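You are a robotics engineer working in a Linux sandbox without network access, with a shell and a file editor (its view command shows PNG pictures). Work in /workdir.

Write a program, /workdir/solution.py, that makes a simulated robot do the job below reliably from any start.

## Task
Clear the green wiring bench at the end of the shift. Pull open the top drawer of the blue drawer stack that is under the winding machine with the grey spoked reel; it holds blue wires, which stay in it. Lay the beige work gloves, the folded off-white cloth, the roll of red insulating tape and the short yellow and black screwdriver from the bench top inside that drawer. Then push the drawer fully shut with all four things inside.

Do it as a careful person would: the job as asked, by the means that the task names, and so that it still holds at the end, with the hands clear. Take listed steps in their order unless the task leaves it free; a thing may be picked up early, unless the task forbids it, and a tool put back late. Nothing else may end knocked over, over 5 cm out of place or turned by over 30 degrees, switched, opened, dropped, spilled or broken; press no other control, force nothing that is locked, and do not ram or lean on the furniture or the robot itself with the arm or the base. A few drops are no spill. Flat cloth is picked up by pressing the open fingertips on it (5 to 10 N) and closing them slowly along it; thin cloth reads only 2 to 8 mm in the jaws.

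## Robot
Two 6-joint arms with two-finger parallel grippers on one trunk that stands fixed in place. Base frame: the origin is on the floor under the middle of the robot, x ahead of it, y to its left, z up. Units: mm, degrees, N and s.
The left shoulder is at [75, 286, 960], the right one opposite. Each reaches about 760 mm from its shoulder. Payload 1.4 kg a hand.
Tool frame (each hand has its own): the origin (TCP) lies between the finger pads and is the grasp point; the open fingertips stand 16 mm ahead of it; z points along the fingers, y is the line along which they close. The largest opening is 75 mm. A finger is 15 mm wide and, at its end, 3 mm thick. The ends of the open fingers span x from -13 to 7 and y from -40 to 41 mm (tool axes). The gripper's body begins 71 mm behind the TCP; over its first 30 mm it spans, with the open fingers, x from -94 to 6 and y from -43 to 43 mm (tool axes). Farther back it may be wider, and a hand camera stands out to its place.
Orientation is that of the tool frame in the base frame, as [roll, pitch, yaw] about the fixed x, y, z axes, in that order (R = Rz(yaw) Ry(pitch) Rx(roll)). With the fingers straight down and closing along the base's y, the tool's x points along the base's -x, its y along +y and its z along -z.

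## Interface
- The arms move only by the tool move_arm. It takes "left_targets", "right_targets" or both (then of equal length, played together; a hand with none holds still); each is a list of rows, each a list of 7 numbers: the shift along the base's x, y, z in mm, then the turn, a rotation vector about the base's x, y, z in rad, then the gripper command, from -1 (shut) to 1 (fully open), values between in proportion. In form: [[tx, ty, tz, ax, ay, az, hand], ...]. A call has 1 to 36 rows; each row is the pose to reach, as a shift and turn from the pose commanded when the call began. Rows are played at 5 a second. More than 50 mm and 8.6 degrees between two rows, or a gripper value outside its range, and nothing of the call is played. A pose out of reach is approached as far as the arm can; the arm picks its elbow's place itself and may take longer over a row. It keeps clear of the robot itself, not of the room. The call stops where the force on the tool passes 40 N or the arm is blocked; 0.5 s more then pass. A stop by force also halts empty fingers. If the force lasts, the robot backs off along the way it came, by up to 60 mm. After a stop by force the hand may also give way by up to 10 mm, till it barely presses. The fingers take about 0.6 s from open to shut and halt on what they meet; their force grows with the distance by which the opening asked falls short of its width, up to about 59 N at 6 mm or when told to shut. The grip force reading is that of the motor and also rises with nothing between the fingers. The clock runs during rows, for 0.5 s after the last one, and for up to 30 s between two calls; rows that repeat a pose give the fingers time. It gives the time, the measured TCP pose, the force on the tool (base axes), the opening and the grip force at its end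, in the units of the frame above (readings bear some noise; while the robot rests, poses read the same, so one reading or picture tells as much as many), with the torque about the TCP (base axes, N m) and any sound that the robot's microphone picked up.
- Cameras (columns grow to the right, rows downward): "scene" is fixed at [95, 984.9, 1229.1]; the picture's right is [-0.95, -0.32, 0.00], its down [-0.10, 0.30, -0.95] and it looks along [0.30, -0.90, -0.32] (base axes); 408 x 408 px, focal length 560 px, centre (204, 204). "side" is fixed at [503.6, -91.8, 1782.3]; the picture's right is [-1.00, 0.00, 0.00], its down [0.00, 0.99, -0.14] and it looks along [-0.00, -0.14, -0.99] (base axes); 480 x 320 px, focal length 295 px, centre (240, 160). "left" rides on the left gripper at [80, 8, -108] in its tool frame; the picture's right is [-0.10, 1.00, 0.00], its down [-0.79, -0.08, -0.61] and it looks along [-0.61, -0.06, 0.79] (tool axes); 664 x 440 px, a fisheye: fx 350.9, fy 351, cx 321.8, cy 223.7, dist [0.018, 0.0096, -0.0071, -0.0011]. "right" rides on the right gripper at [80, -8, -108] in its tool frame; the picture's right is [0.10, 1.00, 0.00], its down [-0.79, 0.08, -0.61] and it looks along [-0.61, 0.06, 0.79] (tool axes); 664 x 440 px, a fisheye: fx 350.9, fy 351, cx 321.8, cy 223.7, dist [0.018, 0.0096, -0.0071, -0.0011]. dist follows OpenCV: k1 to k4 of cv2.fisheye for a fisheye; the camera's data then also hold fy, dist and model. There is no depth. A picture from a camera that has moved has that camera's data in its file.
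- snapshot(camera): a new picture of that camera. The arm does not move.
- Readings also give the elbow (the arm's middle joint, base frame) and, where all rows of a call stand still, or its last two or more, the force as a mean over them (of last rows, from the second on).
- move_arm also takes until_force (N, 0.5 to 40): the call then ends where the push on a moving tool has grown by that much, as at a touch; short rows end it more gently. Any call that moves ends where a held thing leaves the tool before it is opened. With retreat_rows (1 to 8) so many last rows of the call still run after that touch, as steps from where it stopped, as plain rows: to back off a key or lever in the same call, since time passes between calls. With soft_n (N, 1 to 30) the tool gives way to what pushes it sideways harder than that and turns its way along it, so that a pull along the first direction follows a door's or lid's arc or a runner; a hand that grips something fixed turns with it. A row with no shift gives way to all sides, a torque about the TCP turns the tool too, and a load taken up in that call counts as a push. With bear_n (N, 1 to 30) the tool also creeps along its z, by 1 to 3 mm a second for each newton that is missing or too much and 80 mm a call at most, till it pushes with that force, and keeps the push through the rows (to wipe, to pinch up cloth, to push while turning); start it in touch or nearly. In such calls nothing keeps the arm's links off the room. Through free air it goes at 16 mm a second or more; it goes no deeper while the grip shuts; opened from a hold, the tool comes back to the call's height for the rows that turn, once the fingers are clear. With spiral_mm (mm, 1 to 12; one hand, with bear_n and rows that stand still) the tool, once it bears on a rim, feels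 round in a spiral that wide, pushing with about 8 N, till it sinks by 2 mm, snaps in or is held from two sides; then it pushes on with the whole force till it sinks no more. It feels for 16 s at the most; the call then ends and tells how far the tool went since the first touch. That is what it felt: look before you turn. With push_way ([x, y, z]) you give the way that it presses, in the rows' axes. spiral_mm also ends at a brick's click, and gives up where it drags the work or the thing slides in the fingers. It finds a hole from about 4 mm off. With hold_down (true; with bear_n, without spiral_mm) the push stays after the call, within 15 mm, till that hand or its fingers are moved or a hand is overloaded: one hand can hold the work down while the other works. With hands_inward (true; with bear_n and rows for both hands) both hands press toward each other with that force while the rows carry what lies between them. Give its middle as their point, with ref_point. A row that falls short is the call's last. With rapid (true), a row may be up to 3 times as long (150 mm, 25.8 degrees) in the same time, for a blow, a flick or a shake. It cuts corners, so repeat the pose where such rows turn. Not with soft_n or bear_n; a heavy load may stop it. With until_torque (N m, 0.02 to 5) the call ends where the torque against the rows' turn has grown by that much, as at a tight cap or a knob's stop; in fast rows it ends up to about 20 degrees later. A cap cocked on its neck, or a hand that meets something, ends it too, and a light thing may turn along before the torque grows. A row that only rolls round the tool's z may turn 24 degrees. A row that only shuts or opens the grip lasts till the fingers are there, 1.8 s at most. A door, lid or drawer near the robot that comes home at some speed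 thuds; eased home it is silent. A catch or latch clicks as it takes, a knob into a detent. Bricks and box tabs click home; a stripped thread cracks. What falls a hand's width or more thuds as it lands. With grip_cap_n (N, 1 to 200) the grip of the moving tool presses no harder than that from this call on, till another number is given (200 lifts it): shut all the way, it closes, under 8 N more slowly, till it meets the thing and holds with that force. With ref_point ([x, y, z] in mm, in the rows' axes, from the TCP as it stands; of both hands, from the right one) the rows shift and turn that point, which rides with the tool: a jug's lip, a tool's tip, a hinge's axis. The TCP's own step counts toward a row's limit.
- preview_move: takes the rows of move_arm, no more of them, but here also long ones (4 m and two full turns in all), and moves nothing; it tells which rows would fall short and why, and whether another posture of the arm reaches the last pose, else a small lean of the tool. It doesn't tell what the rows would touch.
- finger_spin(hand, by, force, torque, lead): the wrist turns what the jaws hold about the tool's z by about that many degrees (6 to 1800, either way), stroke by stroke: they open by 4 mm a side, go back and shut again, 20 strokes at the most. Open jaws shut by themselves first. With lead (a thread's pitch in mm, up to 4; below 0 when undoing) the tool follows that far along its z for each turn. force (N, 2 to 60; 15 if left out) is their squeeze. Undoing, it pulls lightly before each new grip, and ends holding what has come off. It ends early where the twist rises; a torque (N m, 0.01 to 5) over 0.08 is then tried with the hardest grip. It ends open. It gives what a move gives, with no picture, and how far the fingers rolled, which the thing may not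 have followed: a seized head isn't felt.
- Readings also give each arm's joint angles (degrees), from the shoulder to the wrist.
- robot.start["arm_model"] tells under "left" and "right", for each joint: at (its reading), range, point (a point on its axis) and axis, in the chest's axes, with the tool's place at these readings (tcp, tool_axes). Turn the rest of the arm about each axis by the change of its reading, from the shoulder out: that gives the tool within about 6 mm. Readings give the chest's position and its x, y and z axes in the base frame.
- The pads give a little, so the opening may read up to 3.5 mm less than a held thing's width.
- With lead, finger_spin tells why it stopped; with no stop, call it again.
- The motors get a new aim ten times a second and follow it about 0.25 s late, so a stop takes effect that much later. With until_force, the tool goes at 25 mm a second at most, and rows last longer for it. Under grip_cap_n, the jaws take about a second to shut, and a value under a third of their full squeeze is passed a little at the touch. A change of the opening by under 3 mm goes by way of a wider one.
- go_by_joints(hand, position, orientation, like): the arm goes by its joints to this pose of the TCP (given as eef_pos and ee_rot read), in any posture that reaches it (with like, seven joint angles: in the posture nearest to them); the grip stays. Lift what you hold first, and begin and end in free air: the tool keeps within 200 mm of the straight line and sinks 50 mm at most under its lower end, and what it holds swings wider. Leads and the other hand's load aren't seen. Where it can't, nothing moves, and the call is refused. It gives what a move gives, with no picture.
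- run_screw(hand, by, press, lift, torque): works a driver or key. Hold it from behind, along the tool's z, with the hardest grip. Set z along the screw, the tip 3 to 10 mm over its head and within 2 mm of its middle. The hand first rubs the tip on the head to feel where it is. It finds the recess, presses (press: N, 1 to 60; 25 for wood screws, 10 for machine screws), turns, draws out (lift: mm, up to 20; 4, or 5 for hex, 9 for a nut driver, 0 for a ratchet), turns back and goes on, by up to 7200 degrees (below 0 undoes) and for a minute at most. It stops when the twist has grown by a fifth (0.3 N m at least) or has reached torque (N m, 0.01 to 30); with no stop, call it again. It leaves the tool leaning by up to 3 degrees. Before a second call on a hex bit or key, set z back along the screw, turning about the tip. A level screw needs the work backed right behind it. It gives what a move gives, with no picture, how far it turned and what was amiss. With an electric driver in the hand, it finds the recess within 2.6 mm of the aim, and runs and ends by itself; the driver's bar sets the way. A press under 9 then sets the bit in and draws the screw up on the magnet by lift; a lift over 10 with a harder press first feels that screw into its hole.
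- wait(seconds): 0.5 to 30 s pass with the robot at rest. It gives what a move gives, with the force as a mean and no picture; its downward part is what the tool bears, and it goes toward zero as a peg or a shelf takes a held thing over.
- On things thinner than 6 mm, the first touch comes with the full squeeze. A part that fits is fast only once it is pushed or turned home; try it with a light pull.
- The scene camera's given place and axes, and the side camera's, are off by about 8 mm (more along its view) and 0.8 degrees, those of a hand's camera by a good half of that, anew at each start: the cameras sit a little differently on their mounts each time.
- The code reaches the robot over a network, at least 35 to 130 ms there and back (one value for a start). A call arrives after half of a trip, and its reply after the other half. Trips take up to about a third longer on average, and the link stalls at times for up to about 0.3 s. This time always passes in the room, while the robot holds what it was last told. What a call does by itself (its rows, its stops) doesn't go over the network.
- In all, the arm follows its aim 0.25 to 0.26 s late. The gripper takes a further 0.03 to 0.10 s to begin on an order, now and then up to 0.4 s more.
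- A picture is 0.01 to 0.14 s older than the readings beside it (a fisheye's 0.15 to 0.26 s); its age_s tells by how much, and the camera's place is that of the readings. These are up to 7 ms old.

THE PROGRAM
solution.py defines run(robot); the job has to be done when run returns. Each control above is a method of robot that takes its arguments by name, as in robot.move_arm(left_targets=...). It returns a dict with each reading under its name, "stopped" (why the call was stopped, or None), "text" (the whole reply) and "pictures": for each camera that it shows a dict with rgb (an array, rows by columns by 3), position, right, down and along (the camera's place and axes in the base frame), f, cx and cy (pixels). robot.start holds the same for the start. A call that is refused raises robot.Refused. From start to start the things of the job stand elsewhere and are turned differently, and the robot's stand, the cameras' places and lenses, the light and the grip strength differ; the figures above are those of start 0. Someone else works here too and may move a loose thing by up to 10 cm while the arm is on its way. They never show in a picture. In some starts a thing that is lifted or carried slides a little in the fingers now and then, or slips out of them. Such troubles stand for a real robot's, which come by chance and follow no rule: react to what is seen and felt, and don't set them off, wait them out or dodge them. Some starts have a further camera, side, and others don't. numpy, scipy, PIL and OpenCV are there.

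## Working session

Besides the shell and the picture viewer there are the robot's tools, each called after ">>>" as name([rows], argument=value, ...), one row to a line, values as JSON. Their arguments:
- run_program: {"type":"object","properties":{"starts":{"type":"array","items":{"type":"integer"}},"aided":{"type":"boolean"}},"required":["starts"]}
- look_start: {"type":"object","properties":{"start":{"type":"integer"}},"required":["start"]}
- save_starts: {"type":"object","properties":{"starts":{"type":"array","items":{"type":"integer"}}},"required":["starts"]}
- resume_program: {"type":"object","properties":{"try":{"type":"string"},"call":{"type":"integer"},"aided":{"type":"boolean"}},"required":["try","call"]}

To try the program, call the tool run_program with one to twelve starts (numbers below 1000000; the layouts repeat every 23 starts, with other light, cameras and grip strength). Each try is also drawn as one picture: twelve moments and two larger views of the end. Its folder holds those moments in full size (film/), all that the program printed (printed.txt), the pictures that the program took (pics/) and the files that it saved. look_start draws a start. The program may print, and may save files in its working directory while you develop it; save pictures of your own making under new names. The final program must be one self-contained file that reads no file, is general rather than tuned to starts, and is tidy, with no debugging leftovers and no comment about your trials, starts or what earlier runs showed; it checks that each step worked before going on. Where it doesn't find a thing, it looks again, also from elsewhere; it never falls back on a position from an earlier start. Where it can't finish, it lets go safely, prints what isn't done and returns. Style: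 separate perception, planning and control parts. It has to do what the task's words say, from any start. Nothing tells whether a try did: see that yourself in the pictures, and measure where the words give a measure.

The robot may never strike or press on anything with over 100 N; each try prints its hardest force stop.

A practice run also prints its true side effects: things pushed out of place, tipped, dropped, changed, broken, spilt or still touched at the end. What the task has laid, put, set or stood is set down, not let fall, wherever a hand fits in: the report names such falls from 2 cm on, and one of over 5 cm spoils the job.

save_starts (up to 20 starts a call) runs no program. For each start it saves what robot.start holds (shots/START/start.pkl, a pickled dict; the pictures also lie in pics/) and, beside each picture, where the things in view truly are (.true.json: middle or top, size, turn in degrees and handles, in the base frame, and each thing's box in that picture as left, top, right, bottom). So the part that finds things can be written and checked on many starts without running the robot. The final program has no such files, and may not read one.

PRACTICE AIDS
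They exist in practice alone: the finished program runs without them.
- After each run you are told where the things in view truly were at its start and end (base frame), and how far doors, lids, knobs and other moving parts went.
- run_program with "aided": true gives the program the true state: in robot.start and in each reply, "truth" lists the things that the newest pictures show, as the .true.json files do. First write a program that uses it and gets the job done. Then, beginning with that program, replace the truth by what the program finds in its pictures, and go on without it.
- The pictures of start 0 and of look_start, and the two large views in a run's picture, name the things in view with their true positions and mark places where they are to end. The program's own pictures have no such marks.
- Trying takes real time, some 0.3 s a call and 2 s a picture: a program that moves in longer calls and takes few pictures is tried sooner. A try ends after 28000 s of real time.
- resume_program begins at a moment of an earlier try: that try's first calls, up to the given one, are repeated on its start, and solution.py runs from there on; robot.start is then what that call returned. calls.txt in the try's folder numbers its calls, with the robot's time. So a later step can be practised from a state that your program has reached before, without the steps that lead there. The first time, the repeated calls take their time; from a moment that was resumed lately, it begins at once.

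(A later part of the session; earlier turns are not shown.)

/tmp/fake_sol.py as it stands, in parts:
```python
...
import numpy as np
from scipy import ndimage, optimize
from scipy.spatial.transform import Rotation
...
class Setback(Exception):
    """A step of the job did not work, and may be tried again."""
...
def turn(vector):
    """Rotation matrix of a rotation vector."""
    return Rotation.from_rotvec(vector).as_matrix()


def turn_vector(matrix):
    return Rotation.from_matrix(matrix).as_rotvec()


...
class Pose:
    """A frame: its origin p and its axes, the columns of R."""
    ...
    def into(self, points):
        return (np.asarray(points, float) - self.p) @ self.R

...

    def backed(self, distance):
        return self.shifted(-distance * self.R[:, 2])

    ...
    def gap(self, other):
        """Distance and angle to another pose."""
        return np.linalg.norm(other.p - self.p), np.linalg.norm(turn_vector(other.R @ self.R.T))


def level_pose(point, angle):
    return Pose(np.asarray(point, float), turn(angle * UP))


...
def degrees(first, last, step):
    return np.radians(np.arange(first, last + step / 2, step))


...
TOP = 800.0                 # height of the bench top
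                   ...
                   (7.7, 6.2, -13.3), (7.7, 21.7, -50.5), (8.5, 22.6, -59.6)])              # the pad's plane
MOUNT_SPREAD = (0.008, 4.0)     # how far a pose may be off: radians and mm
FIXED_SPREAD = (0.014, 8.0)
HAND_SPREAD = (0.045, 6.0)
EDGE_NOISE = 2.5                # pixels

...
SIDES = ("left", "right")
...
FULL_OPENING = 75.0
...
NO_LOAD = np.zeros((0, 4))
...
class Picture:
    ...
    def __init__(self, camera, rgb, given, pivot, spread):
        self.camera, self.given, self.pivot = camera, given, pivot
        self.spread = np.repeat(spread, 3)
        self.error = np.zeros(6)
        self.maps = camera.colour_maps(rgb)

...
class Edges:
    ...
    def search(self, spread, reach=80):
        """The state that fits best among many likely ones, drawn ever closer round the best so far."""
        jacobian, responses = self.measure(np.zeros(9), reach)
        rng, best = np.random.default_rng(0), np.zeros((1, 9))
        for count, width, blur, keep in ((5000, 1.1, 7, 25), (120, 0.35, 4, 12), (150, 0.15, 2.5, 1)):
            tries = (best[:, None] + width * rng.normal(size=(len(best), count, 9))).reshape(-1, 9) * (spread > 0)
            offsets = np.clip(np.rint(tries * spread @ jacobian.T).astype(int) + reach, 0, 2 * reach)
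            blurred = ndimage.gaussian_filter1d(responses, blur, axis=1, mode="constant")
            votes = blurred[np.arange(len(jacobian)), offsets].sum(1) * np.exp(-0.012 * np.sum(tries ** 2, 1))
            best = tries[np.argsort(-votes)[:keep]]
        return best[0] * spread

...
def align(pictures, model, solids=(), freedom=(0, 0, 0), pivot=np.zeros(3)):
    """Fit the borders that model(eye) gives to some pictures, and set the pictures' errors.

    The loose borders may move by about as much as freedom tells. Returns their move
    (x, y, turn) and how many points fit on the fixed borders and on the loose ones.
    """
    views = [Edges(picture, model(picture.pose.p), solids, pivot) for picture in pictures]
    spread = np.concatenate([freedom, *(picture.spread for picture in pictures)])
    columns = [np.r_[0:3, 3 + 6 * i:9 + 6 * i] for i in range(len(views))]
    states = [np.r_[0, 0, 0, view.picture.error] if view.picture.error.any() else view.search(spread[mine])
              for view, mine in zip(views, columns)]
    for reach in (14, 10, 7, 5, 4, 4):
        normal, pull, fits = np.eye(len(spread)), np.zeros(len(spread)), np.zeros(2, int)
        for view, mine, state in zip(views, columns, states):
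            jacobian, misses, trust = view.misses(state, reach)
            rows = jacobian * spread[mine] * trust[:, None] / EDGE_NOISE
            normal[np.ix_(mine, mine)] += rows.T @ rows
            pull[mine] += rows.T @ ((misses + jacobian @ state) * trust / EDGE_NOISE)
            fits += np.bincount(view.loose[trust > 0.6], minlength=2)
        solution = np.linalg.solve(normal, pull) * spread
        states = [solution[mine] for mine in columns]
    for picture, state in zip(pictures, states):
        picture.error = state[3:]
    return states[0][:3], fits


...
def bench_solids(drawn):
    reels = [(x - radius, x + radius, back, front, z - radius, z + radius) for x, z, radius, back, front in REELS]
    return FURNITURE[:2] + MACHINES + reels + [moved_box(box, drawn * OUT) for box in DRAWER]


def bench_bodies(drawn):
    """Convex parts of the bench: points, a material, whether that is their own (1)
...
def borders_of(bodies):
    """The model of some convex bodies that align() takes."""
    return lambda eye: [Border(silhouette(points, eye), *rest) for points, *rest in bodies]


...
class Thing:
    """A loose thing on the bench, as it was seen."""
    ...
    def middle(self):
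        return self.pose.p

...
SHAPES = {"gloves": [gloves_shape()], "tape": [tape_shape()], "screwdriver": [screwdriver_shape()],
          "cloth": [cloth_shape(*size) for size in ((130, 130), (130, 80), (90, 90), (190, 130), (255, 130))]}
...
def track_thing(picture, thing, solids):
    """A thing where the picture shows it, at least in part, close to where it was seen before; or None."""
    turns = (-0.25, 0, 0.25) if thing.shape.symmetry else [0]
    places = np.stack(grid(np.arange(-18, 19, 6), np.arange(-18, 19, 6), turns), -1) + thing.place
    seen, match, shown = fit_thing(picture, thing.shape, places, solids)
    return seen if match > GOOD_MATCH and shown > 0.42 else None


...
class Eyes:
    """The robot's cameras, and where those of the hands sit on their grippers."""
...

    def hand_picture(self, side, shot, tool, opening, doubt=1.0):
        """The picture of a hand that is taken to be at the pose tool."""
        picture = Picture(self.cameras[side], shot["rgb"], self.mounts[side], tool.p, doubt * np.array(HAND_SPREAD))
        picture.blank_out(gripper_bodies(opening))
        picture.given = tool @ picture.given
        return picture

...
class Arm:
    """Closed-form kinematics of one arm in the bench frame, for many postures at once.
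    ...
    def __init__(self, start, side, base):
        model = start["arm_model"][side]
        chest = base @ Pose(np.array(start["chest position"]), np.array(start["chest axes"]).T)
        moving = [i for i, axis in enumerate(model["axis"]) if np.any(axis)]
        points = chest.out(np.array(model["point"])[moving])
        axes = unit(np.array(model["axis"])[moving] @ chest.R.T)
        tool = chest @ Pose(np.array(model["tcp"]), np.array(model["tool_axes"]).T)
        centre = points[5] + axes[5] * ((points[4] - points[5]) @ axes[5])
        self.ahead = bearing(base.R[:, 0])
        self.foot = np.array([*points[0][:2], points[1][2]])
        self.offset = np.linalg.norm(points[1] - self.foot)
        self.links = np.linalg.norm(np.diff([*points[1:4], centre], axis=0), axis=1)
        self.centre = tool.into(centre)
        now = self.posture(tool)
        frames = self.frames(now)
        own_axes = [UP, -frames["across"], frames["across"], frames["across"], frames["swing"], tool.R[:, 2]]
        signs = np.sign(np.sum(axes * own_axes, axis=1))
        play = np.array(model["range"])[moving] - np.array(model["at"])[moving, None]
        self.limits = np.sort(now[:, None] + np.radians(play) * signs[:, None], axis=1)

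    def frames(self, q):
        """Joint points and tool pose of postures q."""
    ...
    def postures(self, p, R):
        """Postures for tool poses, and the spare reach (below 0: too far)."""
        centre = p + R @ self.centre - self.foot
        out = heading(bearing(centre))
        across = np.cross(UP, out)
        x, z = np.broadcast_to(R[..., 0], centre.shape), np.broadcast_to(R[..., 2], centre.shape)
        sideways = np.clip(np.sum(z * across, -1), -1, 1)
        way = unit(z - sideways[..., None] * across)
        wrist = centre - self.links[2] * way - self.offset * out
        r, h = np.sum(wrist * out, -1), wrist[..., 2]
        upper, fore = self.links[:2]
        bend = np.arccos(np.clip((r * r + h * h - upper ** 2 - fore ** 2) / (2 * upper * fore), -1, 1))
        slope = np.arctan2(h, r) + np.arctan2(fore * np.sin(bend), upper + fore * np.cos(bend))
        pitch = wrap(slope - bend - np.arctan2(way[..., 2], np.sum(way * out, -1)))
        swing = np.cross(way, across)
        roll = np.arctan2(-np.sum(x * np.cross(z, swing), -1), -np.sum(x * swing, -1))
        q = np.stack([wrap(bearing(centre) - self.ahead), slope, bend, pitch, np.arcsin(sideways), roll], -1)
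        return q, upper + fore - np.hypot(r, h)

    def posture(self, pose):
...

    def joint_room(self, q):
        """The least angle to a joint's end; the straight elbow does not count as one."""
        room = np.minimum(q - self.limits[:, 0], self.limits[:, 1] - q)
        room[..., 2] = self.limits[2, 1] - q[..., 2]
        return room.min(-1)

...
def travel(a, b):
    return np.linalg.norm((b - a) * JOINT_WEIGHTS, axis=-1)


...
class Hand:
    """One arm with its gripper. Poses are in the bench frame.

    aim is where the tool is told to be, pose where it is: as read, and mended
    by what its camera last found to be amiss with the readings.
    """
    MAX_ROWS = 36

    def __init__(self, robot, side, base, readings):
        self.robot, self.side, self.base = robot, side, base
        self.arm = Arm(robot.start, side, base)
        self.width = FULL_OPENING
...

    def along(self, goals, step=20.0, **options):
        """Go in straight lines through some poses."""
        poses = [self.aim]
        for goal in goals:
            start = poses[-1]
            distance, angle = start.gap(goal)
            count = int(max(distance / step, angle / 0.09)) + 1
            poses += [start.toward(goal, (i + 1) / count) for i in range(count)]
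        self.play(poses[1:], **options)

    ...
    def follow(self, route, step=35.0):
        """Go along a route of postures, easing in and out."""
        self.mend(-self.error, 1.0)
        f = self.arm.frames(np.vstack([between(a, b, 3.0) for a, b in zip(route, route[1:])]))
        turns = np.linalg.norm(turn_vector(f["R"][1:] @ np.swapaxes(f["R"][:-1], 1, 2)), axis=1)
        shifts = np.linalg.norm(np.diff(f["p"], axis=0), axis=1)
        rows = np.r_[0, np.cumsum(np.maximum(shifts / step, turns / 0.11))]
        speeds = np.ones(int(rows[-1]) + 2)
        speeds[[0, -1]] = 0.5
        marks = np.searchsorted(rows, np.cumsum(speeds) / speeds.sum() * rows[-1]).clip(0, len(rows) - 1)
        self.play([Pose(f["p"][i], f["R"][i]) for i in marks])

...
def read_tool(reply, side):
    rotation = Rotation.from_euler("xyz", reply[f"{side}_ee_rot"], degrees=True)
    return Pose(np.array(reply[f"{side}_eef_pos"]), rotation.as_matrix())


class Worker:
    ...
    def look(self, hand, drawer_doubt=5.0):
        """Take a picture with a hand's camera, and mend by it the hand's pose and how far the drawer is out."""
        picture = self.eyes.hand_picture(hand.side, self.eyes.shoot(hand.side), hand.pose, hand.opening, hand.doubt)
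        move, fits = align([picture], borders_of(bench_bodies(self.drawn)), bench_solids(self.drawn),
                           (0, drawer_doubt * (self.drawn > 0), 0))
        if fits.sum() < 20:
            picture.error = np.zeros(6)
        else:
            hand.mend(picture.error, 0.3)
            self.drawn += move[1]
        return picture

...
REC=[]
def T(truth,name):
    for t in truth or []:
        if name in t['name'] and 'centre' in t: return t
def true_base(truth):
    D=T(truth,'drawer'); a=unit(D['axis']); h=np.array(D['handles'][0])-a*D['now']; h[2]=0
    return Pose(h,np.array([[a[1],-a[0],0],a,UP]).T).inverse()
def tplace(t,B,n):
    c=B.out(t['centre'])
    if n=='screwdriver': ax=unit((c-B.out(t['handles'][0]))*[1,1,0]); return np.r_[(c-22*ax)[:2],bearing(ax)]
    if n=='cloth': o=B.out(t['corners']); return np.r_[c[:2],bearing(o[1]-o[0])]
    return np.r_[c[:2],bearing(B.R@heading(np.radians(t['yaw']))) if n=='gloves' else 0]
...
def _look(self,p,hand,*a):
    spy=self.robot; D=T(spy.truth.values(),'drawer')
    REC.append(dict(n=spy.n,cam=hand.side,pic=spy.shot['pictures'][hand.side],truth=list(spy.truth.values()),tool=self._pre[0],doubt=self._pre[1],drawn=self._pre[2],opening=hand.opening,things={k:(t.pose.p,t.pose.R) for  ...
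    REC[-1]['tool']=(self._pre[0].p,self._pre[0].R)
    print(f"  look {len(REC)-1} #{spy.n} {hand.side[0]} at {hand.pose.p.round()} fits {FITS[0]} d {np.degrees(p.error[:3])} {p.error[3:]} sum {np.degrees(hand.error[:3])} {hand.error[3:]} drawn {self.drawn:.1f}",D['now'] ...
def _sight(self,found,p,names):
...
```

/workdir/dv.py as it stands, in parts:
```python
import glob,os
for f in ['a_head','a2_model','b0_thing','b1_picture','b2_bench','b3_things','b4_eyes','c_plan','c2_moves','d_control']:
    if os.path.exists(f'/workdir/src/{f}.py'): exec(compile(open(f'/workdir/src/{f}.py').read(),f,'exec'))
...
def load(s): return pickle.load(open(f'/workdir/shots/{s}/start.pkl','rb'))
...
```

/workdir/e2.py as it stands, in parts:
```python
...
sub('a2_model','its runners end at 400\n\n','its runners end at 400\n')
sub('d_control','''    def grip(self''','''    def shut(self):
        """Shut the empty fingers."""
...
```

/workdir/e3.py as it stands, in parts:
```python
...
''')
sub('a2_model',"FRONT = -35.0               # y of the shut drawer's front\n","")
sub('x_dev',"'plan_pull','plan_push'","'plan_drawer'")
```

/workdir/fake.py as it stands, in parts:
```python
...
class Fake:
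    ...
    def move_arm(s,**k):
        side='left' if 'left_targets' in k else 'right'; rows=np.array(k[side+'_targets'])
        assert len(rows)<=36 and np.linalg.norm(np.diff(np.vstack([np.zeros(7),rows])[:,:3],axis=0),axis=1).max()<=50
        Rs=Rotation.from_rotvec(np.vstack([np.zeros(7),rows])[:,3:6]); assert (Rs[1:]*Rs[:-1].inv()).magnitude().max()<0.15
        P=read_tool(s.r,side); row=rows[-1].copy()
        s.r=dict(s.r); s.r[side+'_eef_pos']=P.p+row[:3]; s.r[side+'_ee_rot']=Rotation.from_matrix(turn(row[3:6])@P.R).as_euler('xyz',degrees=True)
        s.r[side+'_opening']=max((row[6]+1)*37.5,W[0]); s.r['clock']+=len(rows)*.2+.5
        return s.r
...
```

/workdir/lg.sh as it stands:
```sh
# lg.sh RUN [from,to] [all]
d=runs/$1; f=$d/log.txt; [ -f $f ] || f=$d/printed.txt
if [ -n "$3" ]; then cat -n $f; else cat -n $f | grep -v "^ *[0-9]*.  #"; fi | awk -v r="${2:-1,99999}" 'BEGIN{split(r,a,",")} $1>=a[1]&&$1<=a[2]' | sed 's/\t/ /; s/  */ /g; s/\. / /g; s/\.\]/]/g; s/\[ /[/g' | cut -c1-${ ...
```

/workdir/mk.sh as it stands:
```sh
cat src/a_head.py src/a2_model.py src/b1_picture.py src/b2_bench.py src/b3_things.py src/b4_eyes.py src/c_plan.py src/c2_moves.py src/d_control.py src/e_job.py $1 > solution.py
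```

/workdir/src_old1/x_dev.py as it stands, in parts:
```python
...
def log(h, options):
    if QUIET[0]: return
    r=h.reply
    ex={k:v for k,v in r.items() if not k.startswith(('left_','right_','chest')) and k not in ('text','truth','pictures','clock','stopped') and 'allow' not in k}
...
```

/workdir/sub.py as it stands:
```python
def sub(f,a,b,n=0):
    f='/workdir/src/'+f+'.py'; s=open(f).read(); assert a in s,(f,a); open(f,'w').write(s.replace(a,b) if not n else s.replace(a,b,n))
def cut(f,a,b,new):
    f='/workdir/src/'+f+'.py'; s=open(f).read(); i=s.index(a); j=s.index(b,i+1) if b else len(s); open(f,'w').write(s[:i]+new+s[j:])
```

```bash
cd /workdir && cp -r src src_015 && cat > e5.py <<'EOF'
from sub import *
sub('a_head','''    def backed(self, distance):''','''    def moved(self, move):
        """Turned about its origin by the first three values, and shifted by the last three."""
        return Pose(self.p + move[3:], turn(move[:3]) @ self.R)

    def backed(self, distance):''')
sub('a_head','from scipy import ndimage, optimize','from scipy import linalg, ndimage')
cut('a2_model','MOUNT_SPREAD =','EDGE_NOISE','''
# How far things may be off, as square roots of covariances, in radians and mm.
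MOUNT_SPREAD = np.diag(np.repeat([0.008, 4.0], 3))      # a hand's camera on its gripper
FIXED_SPREAD = np.diag(np.repeat([0.014, 8.0], 3))      # a fixed camera
HAND_SPREAD = np.diag(np.repeat([0.045, 6.0], 3))       # a tool from its reading
REST_SPREAD = np.diag(np.repeat([0.013, 4.5], 3))       # the same, once the joints' zeros are known
ZEROS_SPREAD = np.diag([0.014, 0.006, 0.009, 0.05, 0.028, 0.04]) + np.outer([0, -0.027, -0.038, 0, 0, 0], np.eye(6)[3])
''')
sub('b1_picture','''        self.camera, self.given, self.pivot = camera, given, pivot
        self.spread = np.repeat(spread, 3)
''','''        self.camera, self.given, self.pivot, self.spread = camera, given, pivot, spread
''')
sub('b1_picture','''.reshape(-1, 9) * (spread > 0)
            offsets = np.clip(np.rint(tries * spread @ jacobian.T)''','''.reshape(-1, 9) * spread.any(0)
            offsets = np.clip(np.rint(tries @ (jacobian @ spread).T)''')
sub('b1_picture','return best[0] * spread','return spread @ best[0]')
sub('b1_picture','''    spread = np.concatenate([freedom, *(picture.spread for picture in pictures)])
    columns = [np.r_[0:3, 3 + 6 * i:9 + 6 * i] for i in range(len(views))]
    states = [np.r_[0, 0, 0, view.picture.error] if view.picture.error.any() else view.search(spread[mine])
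              for view, mine in zip(views, columns)]
''','''    spread = linalg.block_diag(np.diag(freedom), *(picture.spread for picture in pictures))
    columns = [np.r_[0:3, 3 + 6 * i:9 + 6 * i] for i in range(len(views))]
    states = [view.search(spread[np.ix_(mine, mine)]) for view, mine in zip(views, columns)]
''')
sub('b1_picture','''            rows = jacobian * spread[mine] * trust[:, None] / EDGE_NOISE
            normal[np.ix_(mine, mine)] += rows.T @ rows
            pull[mine] += rows.T @ ((misses + jacobian @ state) * trust / EDGE_NOISE)
''','''            rows = jacobian @ spread[mine] * trust[:, None] / EDGE_NOISE
            normal += rows.T @ rows
            pull += rows.T @ ((misses + jacobian @ state) * trust / EDGE_NOISE)
''')
sub('b1_picture','solution = np.linalg.solve(normal, pull) * spread','solution = spread @ np.linalg.solve(normal, pull)')
sub('b4_eyes','''    def hand_picture(self, side, shot, tool, opening, doubt=1.0):''','''    def hand_picture(self, side, shot, tool, opening, spread=HAND_SPREAD):''')
sub('b4_eyes','tool.p, doubt * np.array(HAND_SPREAD))','tool.p, spread)')
sub('c_plan','''        self.centre = tool.into(centre)
''','''        self.centre = tool.into(centre)
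        self.zeros = np.zeros(6)    # by how much the joints stand beyond their readings
''')
sub('c_plan','''        return q, upper + fore - np.hypot(r, h)
''','''        return q, upper + fore - np.hypot(r, h) * (1 + self.zeros[2] * np.tan(bend / 2) / 2)
''')
sub('c_plan','''    def joint_room(self, q):
        """The least angle to a joint's end; the straight elbow does not count as one."""
''','''    def jacobian(self, pose):
        """How the tool turns and shifts with each joint, at a pose."""
        f = self.frames(self.posture(pose) + 1e-4 * np.eye(7, 6, -1))
        return np.hstack([turn_vector(f["R"][1:] @ f["R"][0].T), f["p"][1:] - f["p"][0]]).T / 1e-4

    def joint_room(self, q):
        """The least angle to a joint's end; the straight elbow does not count as one."""
        q = q - self.zeros
''')
cut('d_control','    aim is where the tool is told','    def along(','''    aim is where the tool is told to be, pose where it is: as read, and mended by what its camera has
    found to be amiss with the readings. Of that, the joints' zeros hold everywhere; the rest holds
    near the last look, and doubt grows to 1 as the hand goes away from there.
    """
    MAX_ROWS = 36

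    def __init__(self, robot, side, base, readings):
        self.robot, self.side, self.base = robot, side, base
        self.arm = Arm(robot.start, side, base)
        self.width = FULL_OPENING
        self.held, self.load, self.least_opening = None, NO_LOAD, 0.0
        self.missed = set()     # what it has failed to grip
        self.zeros_covariance, self.rest, self.doubt = ZEROS_SPREAD @ ZEROS_SPREAD.T, np.zeros(6), 1.0
        self.note(readings)
        self.aim = self.pose

    def note(self, readings):
        self.read = self.base @ read_tool(readings, self.side)
        self.opening = readings[f"{self.side}_opening"]
        self.force = self.base.R @ readings[f"{self.side}_ft_force"]

    def error(self, pose):
        """The move from the tool's reading to the tool, near a pose."""
        return self.arm.jacobian(pose) @ self.arm.zeros + self.rest

    @property
    def pose(self):
        return self.read.moved(self.error(self.read))

    @property
    def posture(self):
        return self.arm.posture(self.read) + self.arm.zeros

    @property
    def spread(self):
        """How far the pose may still be off."""
        jacobian = self.arm.jacobian(self.read)
        return self.doubt * np.linalg.cholesky(jacobian @ self.zeros_covariance @ jacobian.T + REST_SPREAD ** 2)

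    def mend(self, error, learn):
        """Take the pose to be off by a further move. A good look from a new place tells of the zeros, too."""
        self.rest = self.rest + error
        if learn and self.doubt == 1:
            jacobian = self.arm.jacobian(self.read)
            gain = self.zeros_covariance @ jacobian.T @ np.linalg.inv(self.spread @ self.spread.T)
            self.zeros_covariance -= gain @ jacobian @ self.zeros_covariance
            self.arm.zeros += gain @ self.rest
            self.rest -= jacobian @ gain @ self.rest
        self.aim, self.doubt = self.pose, 0.5

    def play(self, poses, widths=None, **options):
        """Run through poses, a row each."""
        widths = [self.width] * len(poses) if widths is None else widths
        for first in range(0, len(poses), self.MAX_ROWS):
            part, before = slice(first, first + self.MAX_ROWS), self.posture
            start, *goals = (pose.moved(-self.error(pose)) for pose in [self.aim, *poses[part]])
            rows = [[*(goal.p - start.p) @ self.base.R, *turn_vector(goal.R @ start.R.T) @ self.base.R,
                     2 * width / FULL_OPENING - 1] for goal, width in zip(goals, widths[part])]
            reply = self.robot.move_arm(**{f"{self.side}_targets": np.round(rows, 5).tolist()}, **options)
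            self.note(reply)
            self.aim, self.width = poses[part][-1], widths[part][-1]
            self.doubt = min(self.doubt + travel(before, self.posture) / 500, 1.0)
            stopped, short = reply["stopped"], any("out of reach" in key for key in reply)
            if short and self.pose.gap(self.aim)[0] > 40:
                stopped = stopped or "it cannot go that way"
            if stopped or short:
                self.aim = self.pose
            if self.held and self.opening < self.least_opening:
                name, self.held, self.load = self.held, None, NO_LOAD
                raise Setback(f"the {name} slipped from the fingers")
            if stopped:
                raise Setback(f"the {self.side} arm was stopped: {stopped}")

''')
sub('d_control','''        self.mend(-self.error, 1.0)
''','''        self.rest, self.doubt = np.zeros(6), 1.0
        self.aim = self.pose
''')
sub('e_job','hand.pose, hand.opening, hand.doubt)','hand.pose, hand.opening, hand.spread)')
sub('e_job','hand.mend(picture.error, 0.3)','hand.mend(picture.error, learn=fits.sum() > 130 and not hand.held)')
sub('x_dev',"sum {np.degrees(hand.error[:3])} {hand.error[3:]} drawn {self.drawn:.1f}\"","sum {np.degrees(hand.error(hand.read)[:3])} {hand.error(hand.read)[3:]} drawn {self.drawn:.1f}\"")
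sub('x_dev',"    REC[-1]['tool']=(self._pre[0].p,self._pre[0].R)\n","    REC[-1]['tool']=(self._pre[0].p,self._pre[0].R); REC[-1]['read']=(hand.read.p,hand.read.R); REC[-1]['zeros']=hand.arm.zeros.copy()\n")
EOF
python e5.py && grep -n "optimize\|picture.error\|\.rest" src/*.py | cut -c1-160
cat > t30.py <<'EOF'
# replay the looks of old runs through the new filter
import sys,pickle,re,types
exec(open('/tmp/fake_sol.py').read())
for run in sys.argv[1:]:
    rec=pickle.load(open(f'runs/{run}/rec.pkl','rb')); st=pickle.load(open(f'runs/{run}/start.pkl','rb'))
    L=open(f'runs/{run}/log.txt').read(); m=re.search(r'base \[(.*?)\] (\S+)',L)
    base=level_pose(np.array(m[1].split(),float),np.radians(float(m[2])))
    robot=types.SimpleNamespace(start=st); eyes=Eyes(robot); hands={s:Hand(robot,s,base,st) for s in SIDES}; print(run); S=[]
    for m in re.finditer(r'look (\d+) #\d+ (.) at \[.*?\] fits \[(.*?)\] d \[(.*?)\] \[(.*?)\] sum \[(.*?)\] \[(.*?)\]',L):
        r=rec[int(m[1])]; f=np.array(m[3].split(),int); d=np.r_[np.radians(np.array(m[4].split(),float)),np.array(m[5].split(),float)]
        e=np.r_[np.radians(np.array(m[6].split(),float)),np.array(m[7].split(),float)]
        pre=e-d; h=hands[r['cam']]; h.read=Pose(r['tool'][0]-pre[3:],turn(-pre[:3])@r['tool'][1])
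        if not np.abs(pre).max()>1e-2+0.11: h.rest=np.zeros(6)
        h.doubt=min(r['doubt']+0.2,1.0); fresh=h.doubt==1
        p=eyes.hand_picture(h.side,r['pic'],h.pose,r['opening'],h.spread)
        move,fits=align([p],borders_of(bench_bodies(r['drawn'])),bench_solids(r['drawn']),(0,5*(r['drawn']>0),0))
        if fits.sum()>=20: h.mend(p.error,fits.sum()>130 and not r['held'])
        E=h.error(h.read); S.append((f.sum(),fits.sum()))
        if abs(fits.sum()-f.sum())>.12*f.sum()+5 or np.abs((E-e)[3:]).max()>6 or np.abs(p.error[3:]).max()>10 or np.abs(p.error[:3]).max()>.03:
            print(' ',m[1],h.side[0],'F' if fresh else ' ',r['held'] or '',h.pose.p.round(),'fits',f.sum(),fits.sum(),'innov',np.degrees(p.error[:3]),p.error[3:],'vs old',np.degrees((E-e)[:3]),(E-e)[3:])
    print('  n',len(S),np.sum(S,0),[np.degrees(h.arm.zeros) for h in hands.values()])
EOF
python fake.py "[]"; (python t30.py 015_start56 015_start51 015_start55 > /tmp/a.txt &  python t30.py 015_start65 015_start59 015_start77 >/tmp/b.txt; wait); cat /tmp/a.txt /tmp/b.txt | sed 's/  */ /g; s/\. / /g; s/\.\]/]/g; s/\[ /[/g'
```

```text
src/b1_picture.py:239:        picture.error = state[3:]
src/d_control.py:20:        self.zeros_covariance, self.rest, self.doubt = ZEROS_SPREAD @ ZEROS_SPREAD.T, np.zeros(6), 1.0
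src/d_control.py:31:        return self.arm.jacobian(pose) @ self.arm.zeros + self.rest
src/d_control.py:49:        self.rest = self.rest + error
src/d_control.py:54:            self.arm.zeros += gain @ self.rest
src/d_control.py:55:            self.rest -= jacobian @ gain @ self.rest
src/d_control.py:117:        self.rest, self.doubt = np.zeros(6), 1.0
src/e_job.py:42:        self.rest(self.other(hand))
src/e_job.py:82:            picture.error = np.zeros(6)
src/e_job.py:84:            hand.mend(picture.error, learn=fits.sum() > 130 and not hand.held)
src/e_job.py:155:            self.attempt(self.rest, 2, hand)
015_start56
 0 l F [52 46 714] fits 581 581 innov [6 3 1.8] [2.4 1.8 -17.9] vs old [-0.1 -0 -0 ] [0 0 -0]
 2 l F [21 422 778] fits 431 399 innov [-2.4 1 -0.2] [-3.3 -3.7 8.4] vs old [0.3 -0.1 -0.3] [9.3 5.2 2.8]
 4 l F [11 155 1029] fits 465 445 innov [2.2 -0.6 -0.1] [4.3 2.4 -7.9] vs old [-0.2 0.1 -0.1] [1.4 -0.2 -2.2]
 5 r F [-497 -32 994] fits 376 376 innov [-2.2 -1.3 -0.9] [-8 -8.4 1.6] vs old [0 0.1 -0.1] [0.3 0 -0.1]
 7 l F [-233 21 799] fits 73 217 innov [1.9 -2 1 ] [13.1 0.4 -3.2] vs old [-3.7 0.1 -2.6] [8.3 10.1 -38.4]
 9 l F [-237 30 797] fits 68 210 innov [1.4 -1.1 0.5] [8.4 2.2 0.1] vs old [-3.5 0.1 -2.4] [8 10.4 -37.1]
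 11 l F [-241 27 800] fits 88 236 innov [1.1 -0.8 0.3] [8.4 1.6 1.6] vs old [-4 -0.4 -2.3] [7.6 8.8 -39.2]
 13 l F [-245 29 800] fits 66 237 innov [1 -0.7 0.3] [6.9 1.7 2.1] vs old [-1 -0.1 -1.3] [6.3 -3.8 -30.7]
 15 l F [-249 29 800] fits 44 242 innov [1 -0.6 0.3] [6.2 1.8 2.4] vs old [4.9 1.3 -0.8] [3.7 -14.6 -39.1]
 17 r F [-312 -74 978] fits 231 224 innov [1.1 -0.2 0.4] [-10.5 0.1 4 ] vs old [0 0 0] [0.3 -0.1 0.1]
 22 r F cloth [21 103 900] fits 215 223 innov [0.6 0.3 -0.4] [0.2 14.7 -4.1] vs old [-0 -0.1 0.1] [-0.6 -0.5 -0.4]
 23 r F [-96 9 929] fits 331 311 innov [-0.4 1.8 0.5] [-4.3 9.8 -7.7] vs old [0.2 -0.3 0 ] [-3.2 -0.6 -0.1]
 29 r F tape [-86 76 881] fits 458 449 innov [-0.9 -0.8 0.1] [0.8 10.5 -1.2] vs old [0 0.2 -0.2] [3.7 -0.4 -0.1]
 36 l F [-248 21 799] fits 57 242 innov [0.7 -0.7 0.5] [7.2 0.9 2.9] vs old [-2.4 -0.6 -0.6] [4 0.3 -34.8]
 38 l F [-253 27 800] fits 80 251 innov [0.7 -0.5 0 ] [6.9 0.6 2.1] vs old [-4.2 -0.7 -2.1] [7.2 7.9 -40.3]
 40 l F [-254 29 800] fits 53 239 innov [0.8 -0.5 0.1] [6.4 0.9 2.7] vs old [-1.5 -0.3 -1.2] [5.8 -1 -31.4]
 42 l F [-255 27 799] fits 57 240 innov [0.7 -0.4 0.1] [6.5 0.6 2.7] vs old [-1.5 -0.3 -1.7] [5 0.6 -30.8]
 43 l F [90 290 925] fits 189 181 innov [-1.1 -0.1 0.6] [-4.4 -7.7 6.5] vs old [0.1 0.2 0 ] [6.2 2.3 2.8]
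 n 47 [11666 13139] [array([0.8, -3.8, -4.7, 7.9, 0.8, 0.2]), array([-0.6, 1.3, 1.5, -1.7, 0 , 0.2])]
015_start51
 0 l F [50 45 717] fits 608 608 innov [3.1 2.7 -0.8] [-1.8 -0.4 -10.5] vs old [0 -0 0] [-0.1 0 0 ]
 2 l F [29 425 763] fits 453 454 innov [-1.8 0.3 -0.2] [-8.7 1.8 6.6] vs old [0 -0.2 0.2] [-0.5 -1.9 0.3]
 5 r F [-498 -27 995] fits 471 472 innov [1 -3 -1.3] [-7.3 -5.3 3.1] vs old [-0.1 0.1 -0.1] [0.6 0.3 -0.2]
 25 r F [-100 -1 933] fits 233 195 innov [-0.2 1 0.6] [-7.7 1.9 -0.2] vs old [0.9 -0.6 0.1] [-5.8 -2.1 1.6]
 26 l F [26 377 792] fits 318 327 innov [-0.3 0 -0 ] [-6.2 -6.8 -0.5] vs old [-0.1 0 0.2] [-9 1.8 -0.4]
 27 l [21 398 731] fits 398 390 innov [0.4 -0.3 0.4] [-2.7 -1.4 5.8] vs old [0.1 -0.2 0.4] [-6.7 0.5 0.2]
 n 29 [8680 8581] [array([0.1, -2.2, -2.8, 4.4, -1.6, -0.2]), array([-2 , -0.2, -0.3, 0.6, 2.1, -0.1])]
015_start55
 0 l F [-21 45 729] fits 577 580 innov [-0.2 -1.9 0.9] [-6.6 0.3 0.8] vs old [0 0 0] [0 0 0]
 24 r F [-340 -166 974] fits 200 206 innov [-1.2 0.4 0.3] [5.6 1.9 6.8] vs old [-1.3 2.7 1.8] [-10.6 0.6 9.1]
 25 r [-279 -174 864] fits 133 141 innov [1 -0 0.3] [-2.2 -3.7 -3.4] vs old [-0.9 1 1.5] [-10.8 0.6 2.9]
 n 35 [9893 9901] [array([-0.7, 0.6, 1.1, -1.2, 1.6, 0.9]), array([-1 , -0.6, -1.1, 1.8, 1.5, -2.5])]
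015_start65
 5 r F [-492 -9 989] fits 506 505 innov [2.2 1.5 1.9] [-0.8 9.9 -2.2] vs old [0 0 -0] [-0 0 0.1]
 19 r F [-163 219 913] fits 279 298 innov [-0.8 0.3 -0.2] [-0.1 -5 -1.8] vs old [-0.2 -0.5 0.8] [-7.5 -1.3 -1.8]
 22 r F screwdriver [-18 208 870] fits 68 103 innov [-1.3 0.5 -0.6] [-0.7 -10.8 -4.7] vs old [-4 0.6 0.9] [-5.6 -2.3 -17.7]
 n 29 [9495 9580] [array([0.4, 0.2, 0.7, -0.3, 0 , -0 ]), array([0.2, -1.4, -1.2, 2.4, -0.2, -2.3])]
015_start59
 0 l F [33 35 731] fits 450 491 innov [3.3 -0.5 -1.3] [-5.6 -4.3 -11.8] vs old [-0.2 -0.2 0.2] [-1 0.4 0.1]
 5 r F [-500 -27 995] fits 394 392 innov [-1.2 -1.9 2.8] [-13.9 -3.8 1.8] vs old [0 0.1 -0 ] [0.7 0.1 0 ]
 9 r F [-474 -225 971] fits 230 232 innov [0.4 -0.8 0.1] [-15.5 -3.2 0.6] vs old [-0 0 0] [-0.1 -0.1 0.1]
 11 r F cloth [13 97 895] fits 241 250 innov [0 0.8 0.4] [-0 10.3 -2.4] vs old [-0 -0.2 0.3] [-3.1 -0.2 -0.2]
 19 r F screwdriver [-87 219 887] fits 94 99 innov [-0.5 0.6 0.2] [-6.1 -7.1 2.7] vs old [2.6 0.4 0.6] [5.3 -6.9 -3.2]
 20 r F [-110 184 952] fits 179 147 innov [-0.4 1 0.5] [-9.2 5 0.9] vs old [1.2 -0 0.3] [3.1 -5.8 3.7]
 21 l F [33 389 790] fits 272 298 innov [-0.4 -0.4 0.2] [-1.7 -9.8 2 ] vs old [-0.2 0.2 -0.7] [7 -0 -1.3]
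 23 l F [41 41 696] fits 562 567 innov [0.6 0.1 0.1] [10.7 8.5 -4.3] vs old [-0.1 0 0.1] [0.1 0.2 -0.2]
 n 24 [6971 7006] [array([-0.8, -1.9, -2.4, 3.3, 0.1, 1.7]), array([-1.4, 1.2, 1.6, -1.7, 1.5, -3.8])]
015_start77
 0 l F [62 44 724] fits 625 625 innov [3.3 2 1.4] [10.1 2.9 -12.7] vs old [-0 -0 0] [0.1 -0 -0 ]
 3 l F [34 387 706] fits 132 152 innov [0.7 0.2 -1 ] [5.8 -1 4.4] vs old [-0.1 -0.1 0.3] [9.9 1.1 -0 ]
 5 l F [37 387 708] fits 140 157 innov [0.3 0.3 0.2] [4.2 -1.3 4.5] vs old [-0.2 -0.1 0.2] [10.2 1.1 -0.3]
 6 l F [37 387 708] fits 137 163 innov [0.4 0.2 0.1] [4 -1.4 4.5] vs old [-0.1 -0.2 0.2] [9.9 1.2 -0.2]
 n 7 [1924 2001] [array([1.1, -1.8, -2.7, 3.8, -0 , -1 ]), array([0., 0., 0., 0., 0., 0])]
```

```bash
cd /workdir && sed -i 's/np.repeat(\[0.013, 4.5\], 3)/np.repeat([0.013, 5.5], 3)/' src/a2_model.py && python fake.py "[]" && cat > t31.py <<'EOF'
# replay the looks of old runs through the new filter; errors of sights
import sys,pickle,re,types
exec(open('/tmp/fake_sol.py').read())
ALL=[]
for run in sys.argv[1:]:
    rec=pickle.load(open(f'runs/{run}/rec.pkl','rb')); st=pickle.load(open(f'runs/{run}/start.pkl','rb'))
    L=open(f'runs/{run}/log.txt').read(); m=re.search(r'base \[(.*?)\] (\S+)',L)
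    base=level_pose(np.array(m[1].split(),float),np.radians(float(m[2]))); TB=true_base(rec[0]['truth'])
    robot=types.SimpleNamespace(start=st); eyes=Eyes(robot); hands={s:Hand(robot,s,base,st) for s in SIDES}
    for m in re.finditer(r'look (\d+) #\d+ (.) at \[.*?\] fits \[(.*?)\] d \[(.*?)\] \[(.*?)\] sum \[(.*?)\] \[(.*?)\].*\n(    sight  (\w+) \(.*?\) e\((.*?)\) \n)?',L):
        r=rec[int(m[1])]; f=np.array(m[3].split(),int); d=np.r_[np.radians(np.array(m[4].split(),float)),np.array(m[5].split(),float)]
        e=np.r_[np.radians(np.array(m[6].split(),float)),np.array(m[7].split(),float)]
        pre=e-d; h=hands[r['cam']]; h.read=Pose(r['tool'][0]-pre[3:],turn(-pre[:3])@r['tool'][1])
        if not np.abs(pre).max()>1e-2+0.11: h.rest=np.zeros(6)
        h.doubt=min(r['doubt']+0.2,1.0); fresh=h.doubt==1
        p=eyes.hand_picture(h.side,r['pic'],h.pose,r['opening'],h.spread)
        move,fits=align([p],borders_of(bench_bodies(r['drawn'])),bench_solids(r['drawn']),(0,5*(r['drawn']>0),0))
        if fits.sum()>=20: h.mend(p.error,fits.sum()>130 and not r['held'])
        if m[9] and len(m[10].split())==3:
            n=m[9]; t=T(r['truth'],n); pl=tplace(t,TB,n); th=track_thing(p,Thing(level_pose([*pl[:2],TOP],pl[2]),SHAPES[n][0]),bench_solids(r['drawn']))
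            if th:
                a=np.array(m[10].split(),float)[:2]; b=th.middle[:2]-pl[:2]; ALL.append(np.r_[a,b])
                if max(np.abs(b).max(),np.abs(a).max())>5.5: print(run,m[1],n,'fits',f.sum(),fits.sum(),a,b)
ALL=np.array(ALL); print(len(ALL),np.sqrt((ALL**2).mean(0)))
EOF
(OMP_NUM_THREADS=1 python t31.py $(ls runs | grep ^015_ | head -6) > /tmp/a.txt &  OMP_NUM_THREADS=1 python t31.py $(ls runs | grep ^015_ | tail -6) >/tmp/b.txt; wait); cat /tmp/a.txt /tmp/b.txt | sed 's/  */ /g; s/\. / /g; s/\.\]/]/g; s/\[ /[/g'
```

```text
015_start47 6 gloves fits 546 529 [-2 -5] [-2.3 -6 ]
015_start47 20 screwdriver fits 320 315 [5 7] [4.5 6 ]
015_start47 21 screwdriver fits 265 263 [1 -9] [6.4 10.3]
015_start51 8 gloves fits 277 283 [-7 -9] [-6 -6.8]
015_start51 15 tape fits 229 223 [6 -2] [3.9 -2 ]
015_start53 17 tape fits 98 103 [-9 1] [-7.8 -0.3]
015_start55 6 gloves fits 521 513 [-2 -6] [-1.8 -6 ]
015_start55 9 cloth fits 234 222 [11 -1] [11.4 -0.9]
015_start55 10 cloth fits 178 169 [8 0] [8.3 0.6]
015_start55 24 screwdriver fits 200 176 [13 -3] [11.9 -3.2]
015_start55 25 screwdriver fits 133 135 [7 -5] [5.7 -4.4]
015_start55 28 screwdriver fits 231 232 [-4 -2] [-6.2 -4.7]
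015_start55 29 screwdriver fits 149 149 [-1 7] [-10 -4.9]
015_start56 6 gloves fits 270 275 [-6 2] [-6.9 1.6]
015_start56 8 gloves fits 220 227 [-6 2] [-9.4 0 ]
015_start56 10 gloves fits 254 270 [-6 3] [-6.7 2.5]
015_start56 12 gloves fits 254 269 [-6 3] [-8.3 -1.3]
015_start56 14 gloves fits 248 261 [-9 -2] [-5.8 2.7]
015_start56 16 gloves fits 295 301 [-6 -0] [-6 -0.1]
015_start56 17 gloves fits 231 232 [-5 -6] [-4.4 -5.3]
015_start56 18 gloves fits 166 159 [-7 -5] [-7.1 -4.4]
015_start56 32 screwdriver fits 306 306 [6 -1] [4.5 1.1]
015_start56 35 gloves fits 279 289 [-6 0] [-5.1 -0.1]
015_start56 37 gloves fits 253 269 [-6 3] [-6.7 1.9]
015_start56 39 gloves fits 256 273 [-8 0] [-7.6 0 ]
015_start56 41 gloves fits 239 246 [-8 -2] [-8 -2.4]
015_start57 6 gloves fits 328 327 [-8 3] [-6.7 2.6]
015_start57 9 cloth fits 229 238 [20 -1] [6.2 -0.4]
015_start57 10 cloth fits 178 174 [7 1] [7.6 0.6]
015_start57 20 screwdriver fits 245 238 [-0 -6] [-0.7 8.4]
83 [4.9 2.9 4.6 2.8]
015_start59 17 screwdriver fits 205 203 [6 -1] [4.6 -0.8]
015_start59 18 screwdriver fits 157 162 [7 -0] [6.9 -0 ]
015_start61 6 gloves fits 286 295 [-7 3] [-7 2.7]
015_start64 6 gloves fits 267 266 [-12 4] [-12 -1.6]
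015_start64 10 cloth fits 117 114 [4 6] [4.1 2.1]
015_start65 6 gloves fits 322 322 [-7 3] [-6 -0.5]
015_start65 9 cloth fits 220 221 [2 -2] [6 -1.7]
015_start65 15 tape fits 191 185 [-6 -1] [-6.1 -0.7]
015_start65 16 tape fits 225 217 [-6 -0] [-4.5 -1.4]
015_start65 17 tape fits 97 93 [-7 -1] [-7.9 -0.2]
015_start65 21 screwdriver fits 184 184 [9 3] [9.2 1.2]
53 [3.8 2.3 3.9 1.8]
```

```bash
cd /workdir && for r in 015_start55 015_start51 015_start47; do echo $r; sh lg.sh $r 1,90 all 200 | awk '/== gloves/{f=1} /== cloth/{f=0} f' | awk '/grip gloves/{g=1} g' | head -22; done
```

```text
015_start55
 61 grip gloves 26.7
 62 #45 85s l n17 d=[-0 -9 162] p=[-232.7 -6.3 937.7] F=[-0.6 -3.5 -5.3] o=26.6 g=54 
 63 #46 93s l n36 d=[296.5 86.8 -175.9] p=[66.1 45.1 888.7] F=[-4.3 9.4 11 ] o=26.1 g=55 
 64 ! #47 94s l n2 d=[0 -1.8 -29.1] p=[71.2 28.9 899.2] F=[0.6 -0.4 0.6] o=25.9 g=55 stopped in row 2 (left hand): the arm was blocked; the commanded pose is now the measured 
 65 the left arm was stopped: stopped in row 2 (left hand): the arm was blocked; the commanded pose is now the measured one
 66 #48 96s l n7 d=[0 114.6 0 ] p=[70.6 150.2 868 ] F=[4.2 -5.2 -4.3] o=25.9 g=55 
 67 #49 97s l n1 d=[0 0 -7] p=[70.9 149.9 868.9] F=[0.7 -0.6 -0.3] o=25.9 g=55 
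 68 #50 98s l n1 d=[0 0 -7] p=[71.2 148.2 870.3] F=[0.4 -0.3 1.9] o=25.9 g=55 
 69 press 8.4 [63.8 151.8 870.9] aim [63.8 147.1 885.8]
 70 #51 99s l n1 d=[0 0 8.4] p=[71.2 149.3 868.8] F=[2.4 -4.1 -3.6] o=25.9 g=55 
 71 #52 100s l n3 d=[0 0 0] p=[71.4 148.8 869.8] F=[0.9 -2.2 -2.4] o=40.0 g=0 
 72 == gloves #52 100.2
 73 -- search_drawer gloves #52
 74 #53 104s l n12 d=[20.1 135 54.6] p=[91.6 279.8 935.7] F=[-0.2 -0.4 -0.9] o=40.0 g=0 
 75 #54 105s l n2 d=[0 0 0] p=[91.6 279.9 935.8] F=[1.2 -1.1 -0.5] o=75.0 g=0 
 76 look 8 #55 l at [85 279 935] fits [169 74] d [0.2 -1.8 -1 ] [-6.7 -1 -1.3] sum [0.2 -1.8 -1 ] [-6.7 -1 -1.3] drawn 372.7 374.3
 77 in drawer gloves 20624 [0 176 116 252]
 78 laid gloves [0 176 116 252] true [63.6 182.4 623 ] tilt 0 [603.0, 643.0]
015_start51
 67 grip gloves 26.6
 68 #49 101s l n17 d=[-0 -11.5 162 ] p=[-248.9 -3.3 973.3] F=[-0.4 0.4 -5.6] o=26.5 g=60 
 69 #50 108s l n36 d=[307.5 88.6 -146.8] p=[57.6 85.7 857.4] F=[-1.8 3.5 0.4] o=26.5 g=59 
 70 #51 110s l n4 d=[-0 -3.6 -58.2] p=[58.8 83.1 798.2] F=[-0.5 -0.4 2 ] o=26.5 g=59 
 71 #52 112s l n8 d=[0 -25 -25] p=[59 60.9 770.8] F=[-0.6 2.4 0.1] o=26.3 g=59 
 72 #53 115s l n14 d=[-0 30 -92] p=[57.5 83.8 687.5] F=[-0 1 1.8] o=66.1 g=0 
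 73 #54 117s l n6 d=[0.4 26.4 7.7] p=[57.1 111.8 683.6] F=[1.8 -4.5 -4.5] o=66.1 g=0 
 74 #55 120s l n8 d=[1.8 32.1 148.3] p=[62.6 140.3 838.4] F=[-0.4 -1.5 -0.9] o=66.1 g=0 
 75 -- search_drawer gloves #55
 76 #56 123s l n11 d=[28.9 145.8 86 ] p=[88.3 289.8 920.2] F=[-3.9 1.6 -0.9] o=66.1 g=0 
 77 #57 124s l n2 d=[0 0 0] p=[88.3 289.5 921.1] F=[-0.3 -0.2 -1.9] o=75.1 g=0 
 78 look 10 #58 l at [79 283 925] fits [148 66] d [0 3.8 0.8] [-9.6 -6.5 3.5] sum [0 3.8 0.8] [-9.6 -6.5 3.5] drawn 372.9 373.4
 79 in drawer gloves 19776 [-16 156 8 148]
 80 laid gloves [-92 173 -30 120] true [44.5 88.4 618 ] tilt 0 [605.0, 631.0]
015_start47
 62 grip gloves 26.2
 63 #46 85s l n17 d=[0 -9.1 162 ] p=[-234.9 -11.2 943.1] F=[-0.6 -3.3 -5.7] o=26.0 g=51 
 64 #47 92s l n36 d=[298 87.7 -161.4] p=[60.7 78.2 813.5] F=[0.8 0.1 1 ] o=26.0 g=51 
 65 #48 94s l n3 d=[-0 -2.7 -43.6] p=[60.2 76.4 769.8] F=[-1.1 4 1.6] o=26.0 g=51 
 66 #49 96s l n8 d=[0 -25 -25] p=[60.8 51.8 745.7] F=[-2.3 4.5 1.2] o=26.0 g=51 
 67 #50 99s l n14 d=[0 30 -92] p=[60.3 76.1 659.6] F=[-3.5 5.7 3.1] o=66.2 g=0 
 68 #51 101s l n6 d=[-1.9 26.3 7.5] p=[56.3 104.1 654.7] F=[1.9 -6 -3.7] o=66.2 g=0 
 69 #52 103s l n8 d=[-9.4 31.6 147.6] p=[48.5 130 807.4] F=[1.6 -3.5 -2.7] o=66.2 g=0 
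 70 -- search_drawer gloves #52
 71 #53 106s l n11 d=[42.9 159.3 117 ] p=[91.2 292.4 921.1] F=[-0.4 -2 -2.4] o=66.2 g=0 
 72 #54 107s l n2 d=[0 0 0] p=[91.4 292.4 921.2] F=[-0 -0.4 -2 ] o=75.0 g=0 
 73 look 8 #55 l at [85 294 919] fits [155 80] d [0.3 -2.5 -1.8] [-6.6 1.4 -2.3] sum [0.3 -2.5 -1.8] [-6.6 1.4 -2.3] drawn 383.3 383.4
 74 in drawer gloves 19888 [-20 152 8 140]
 75 laid gloves [-96 169 -30 120] true [41.7 74.2 618 ] tilt 0 [605.0, 631.0]
```

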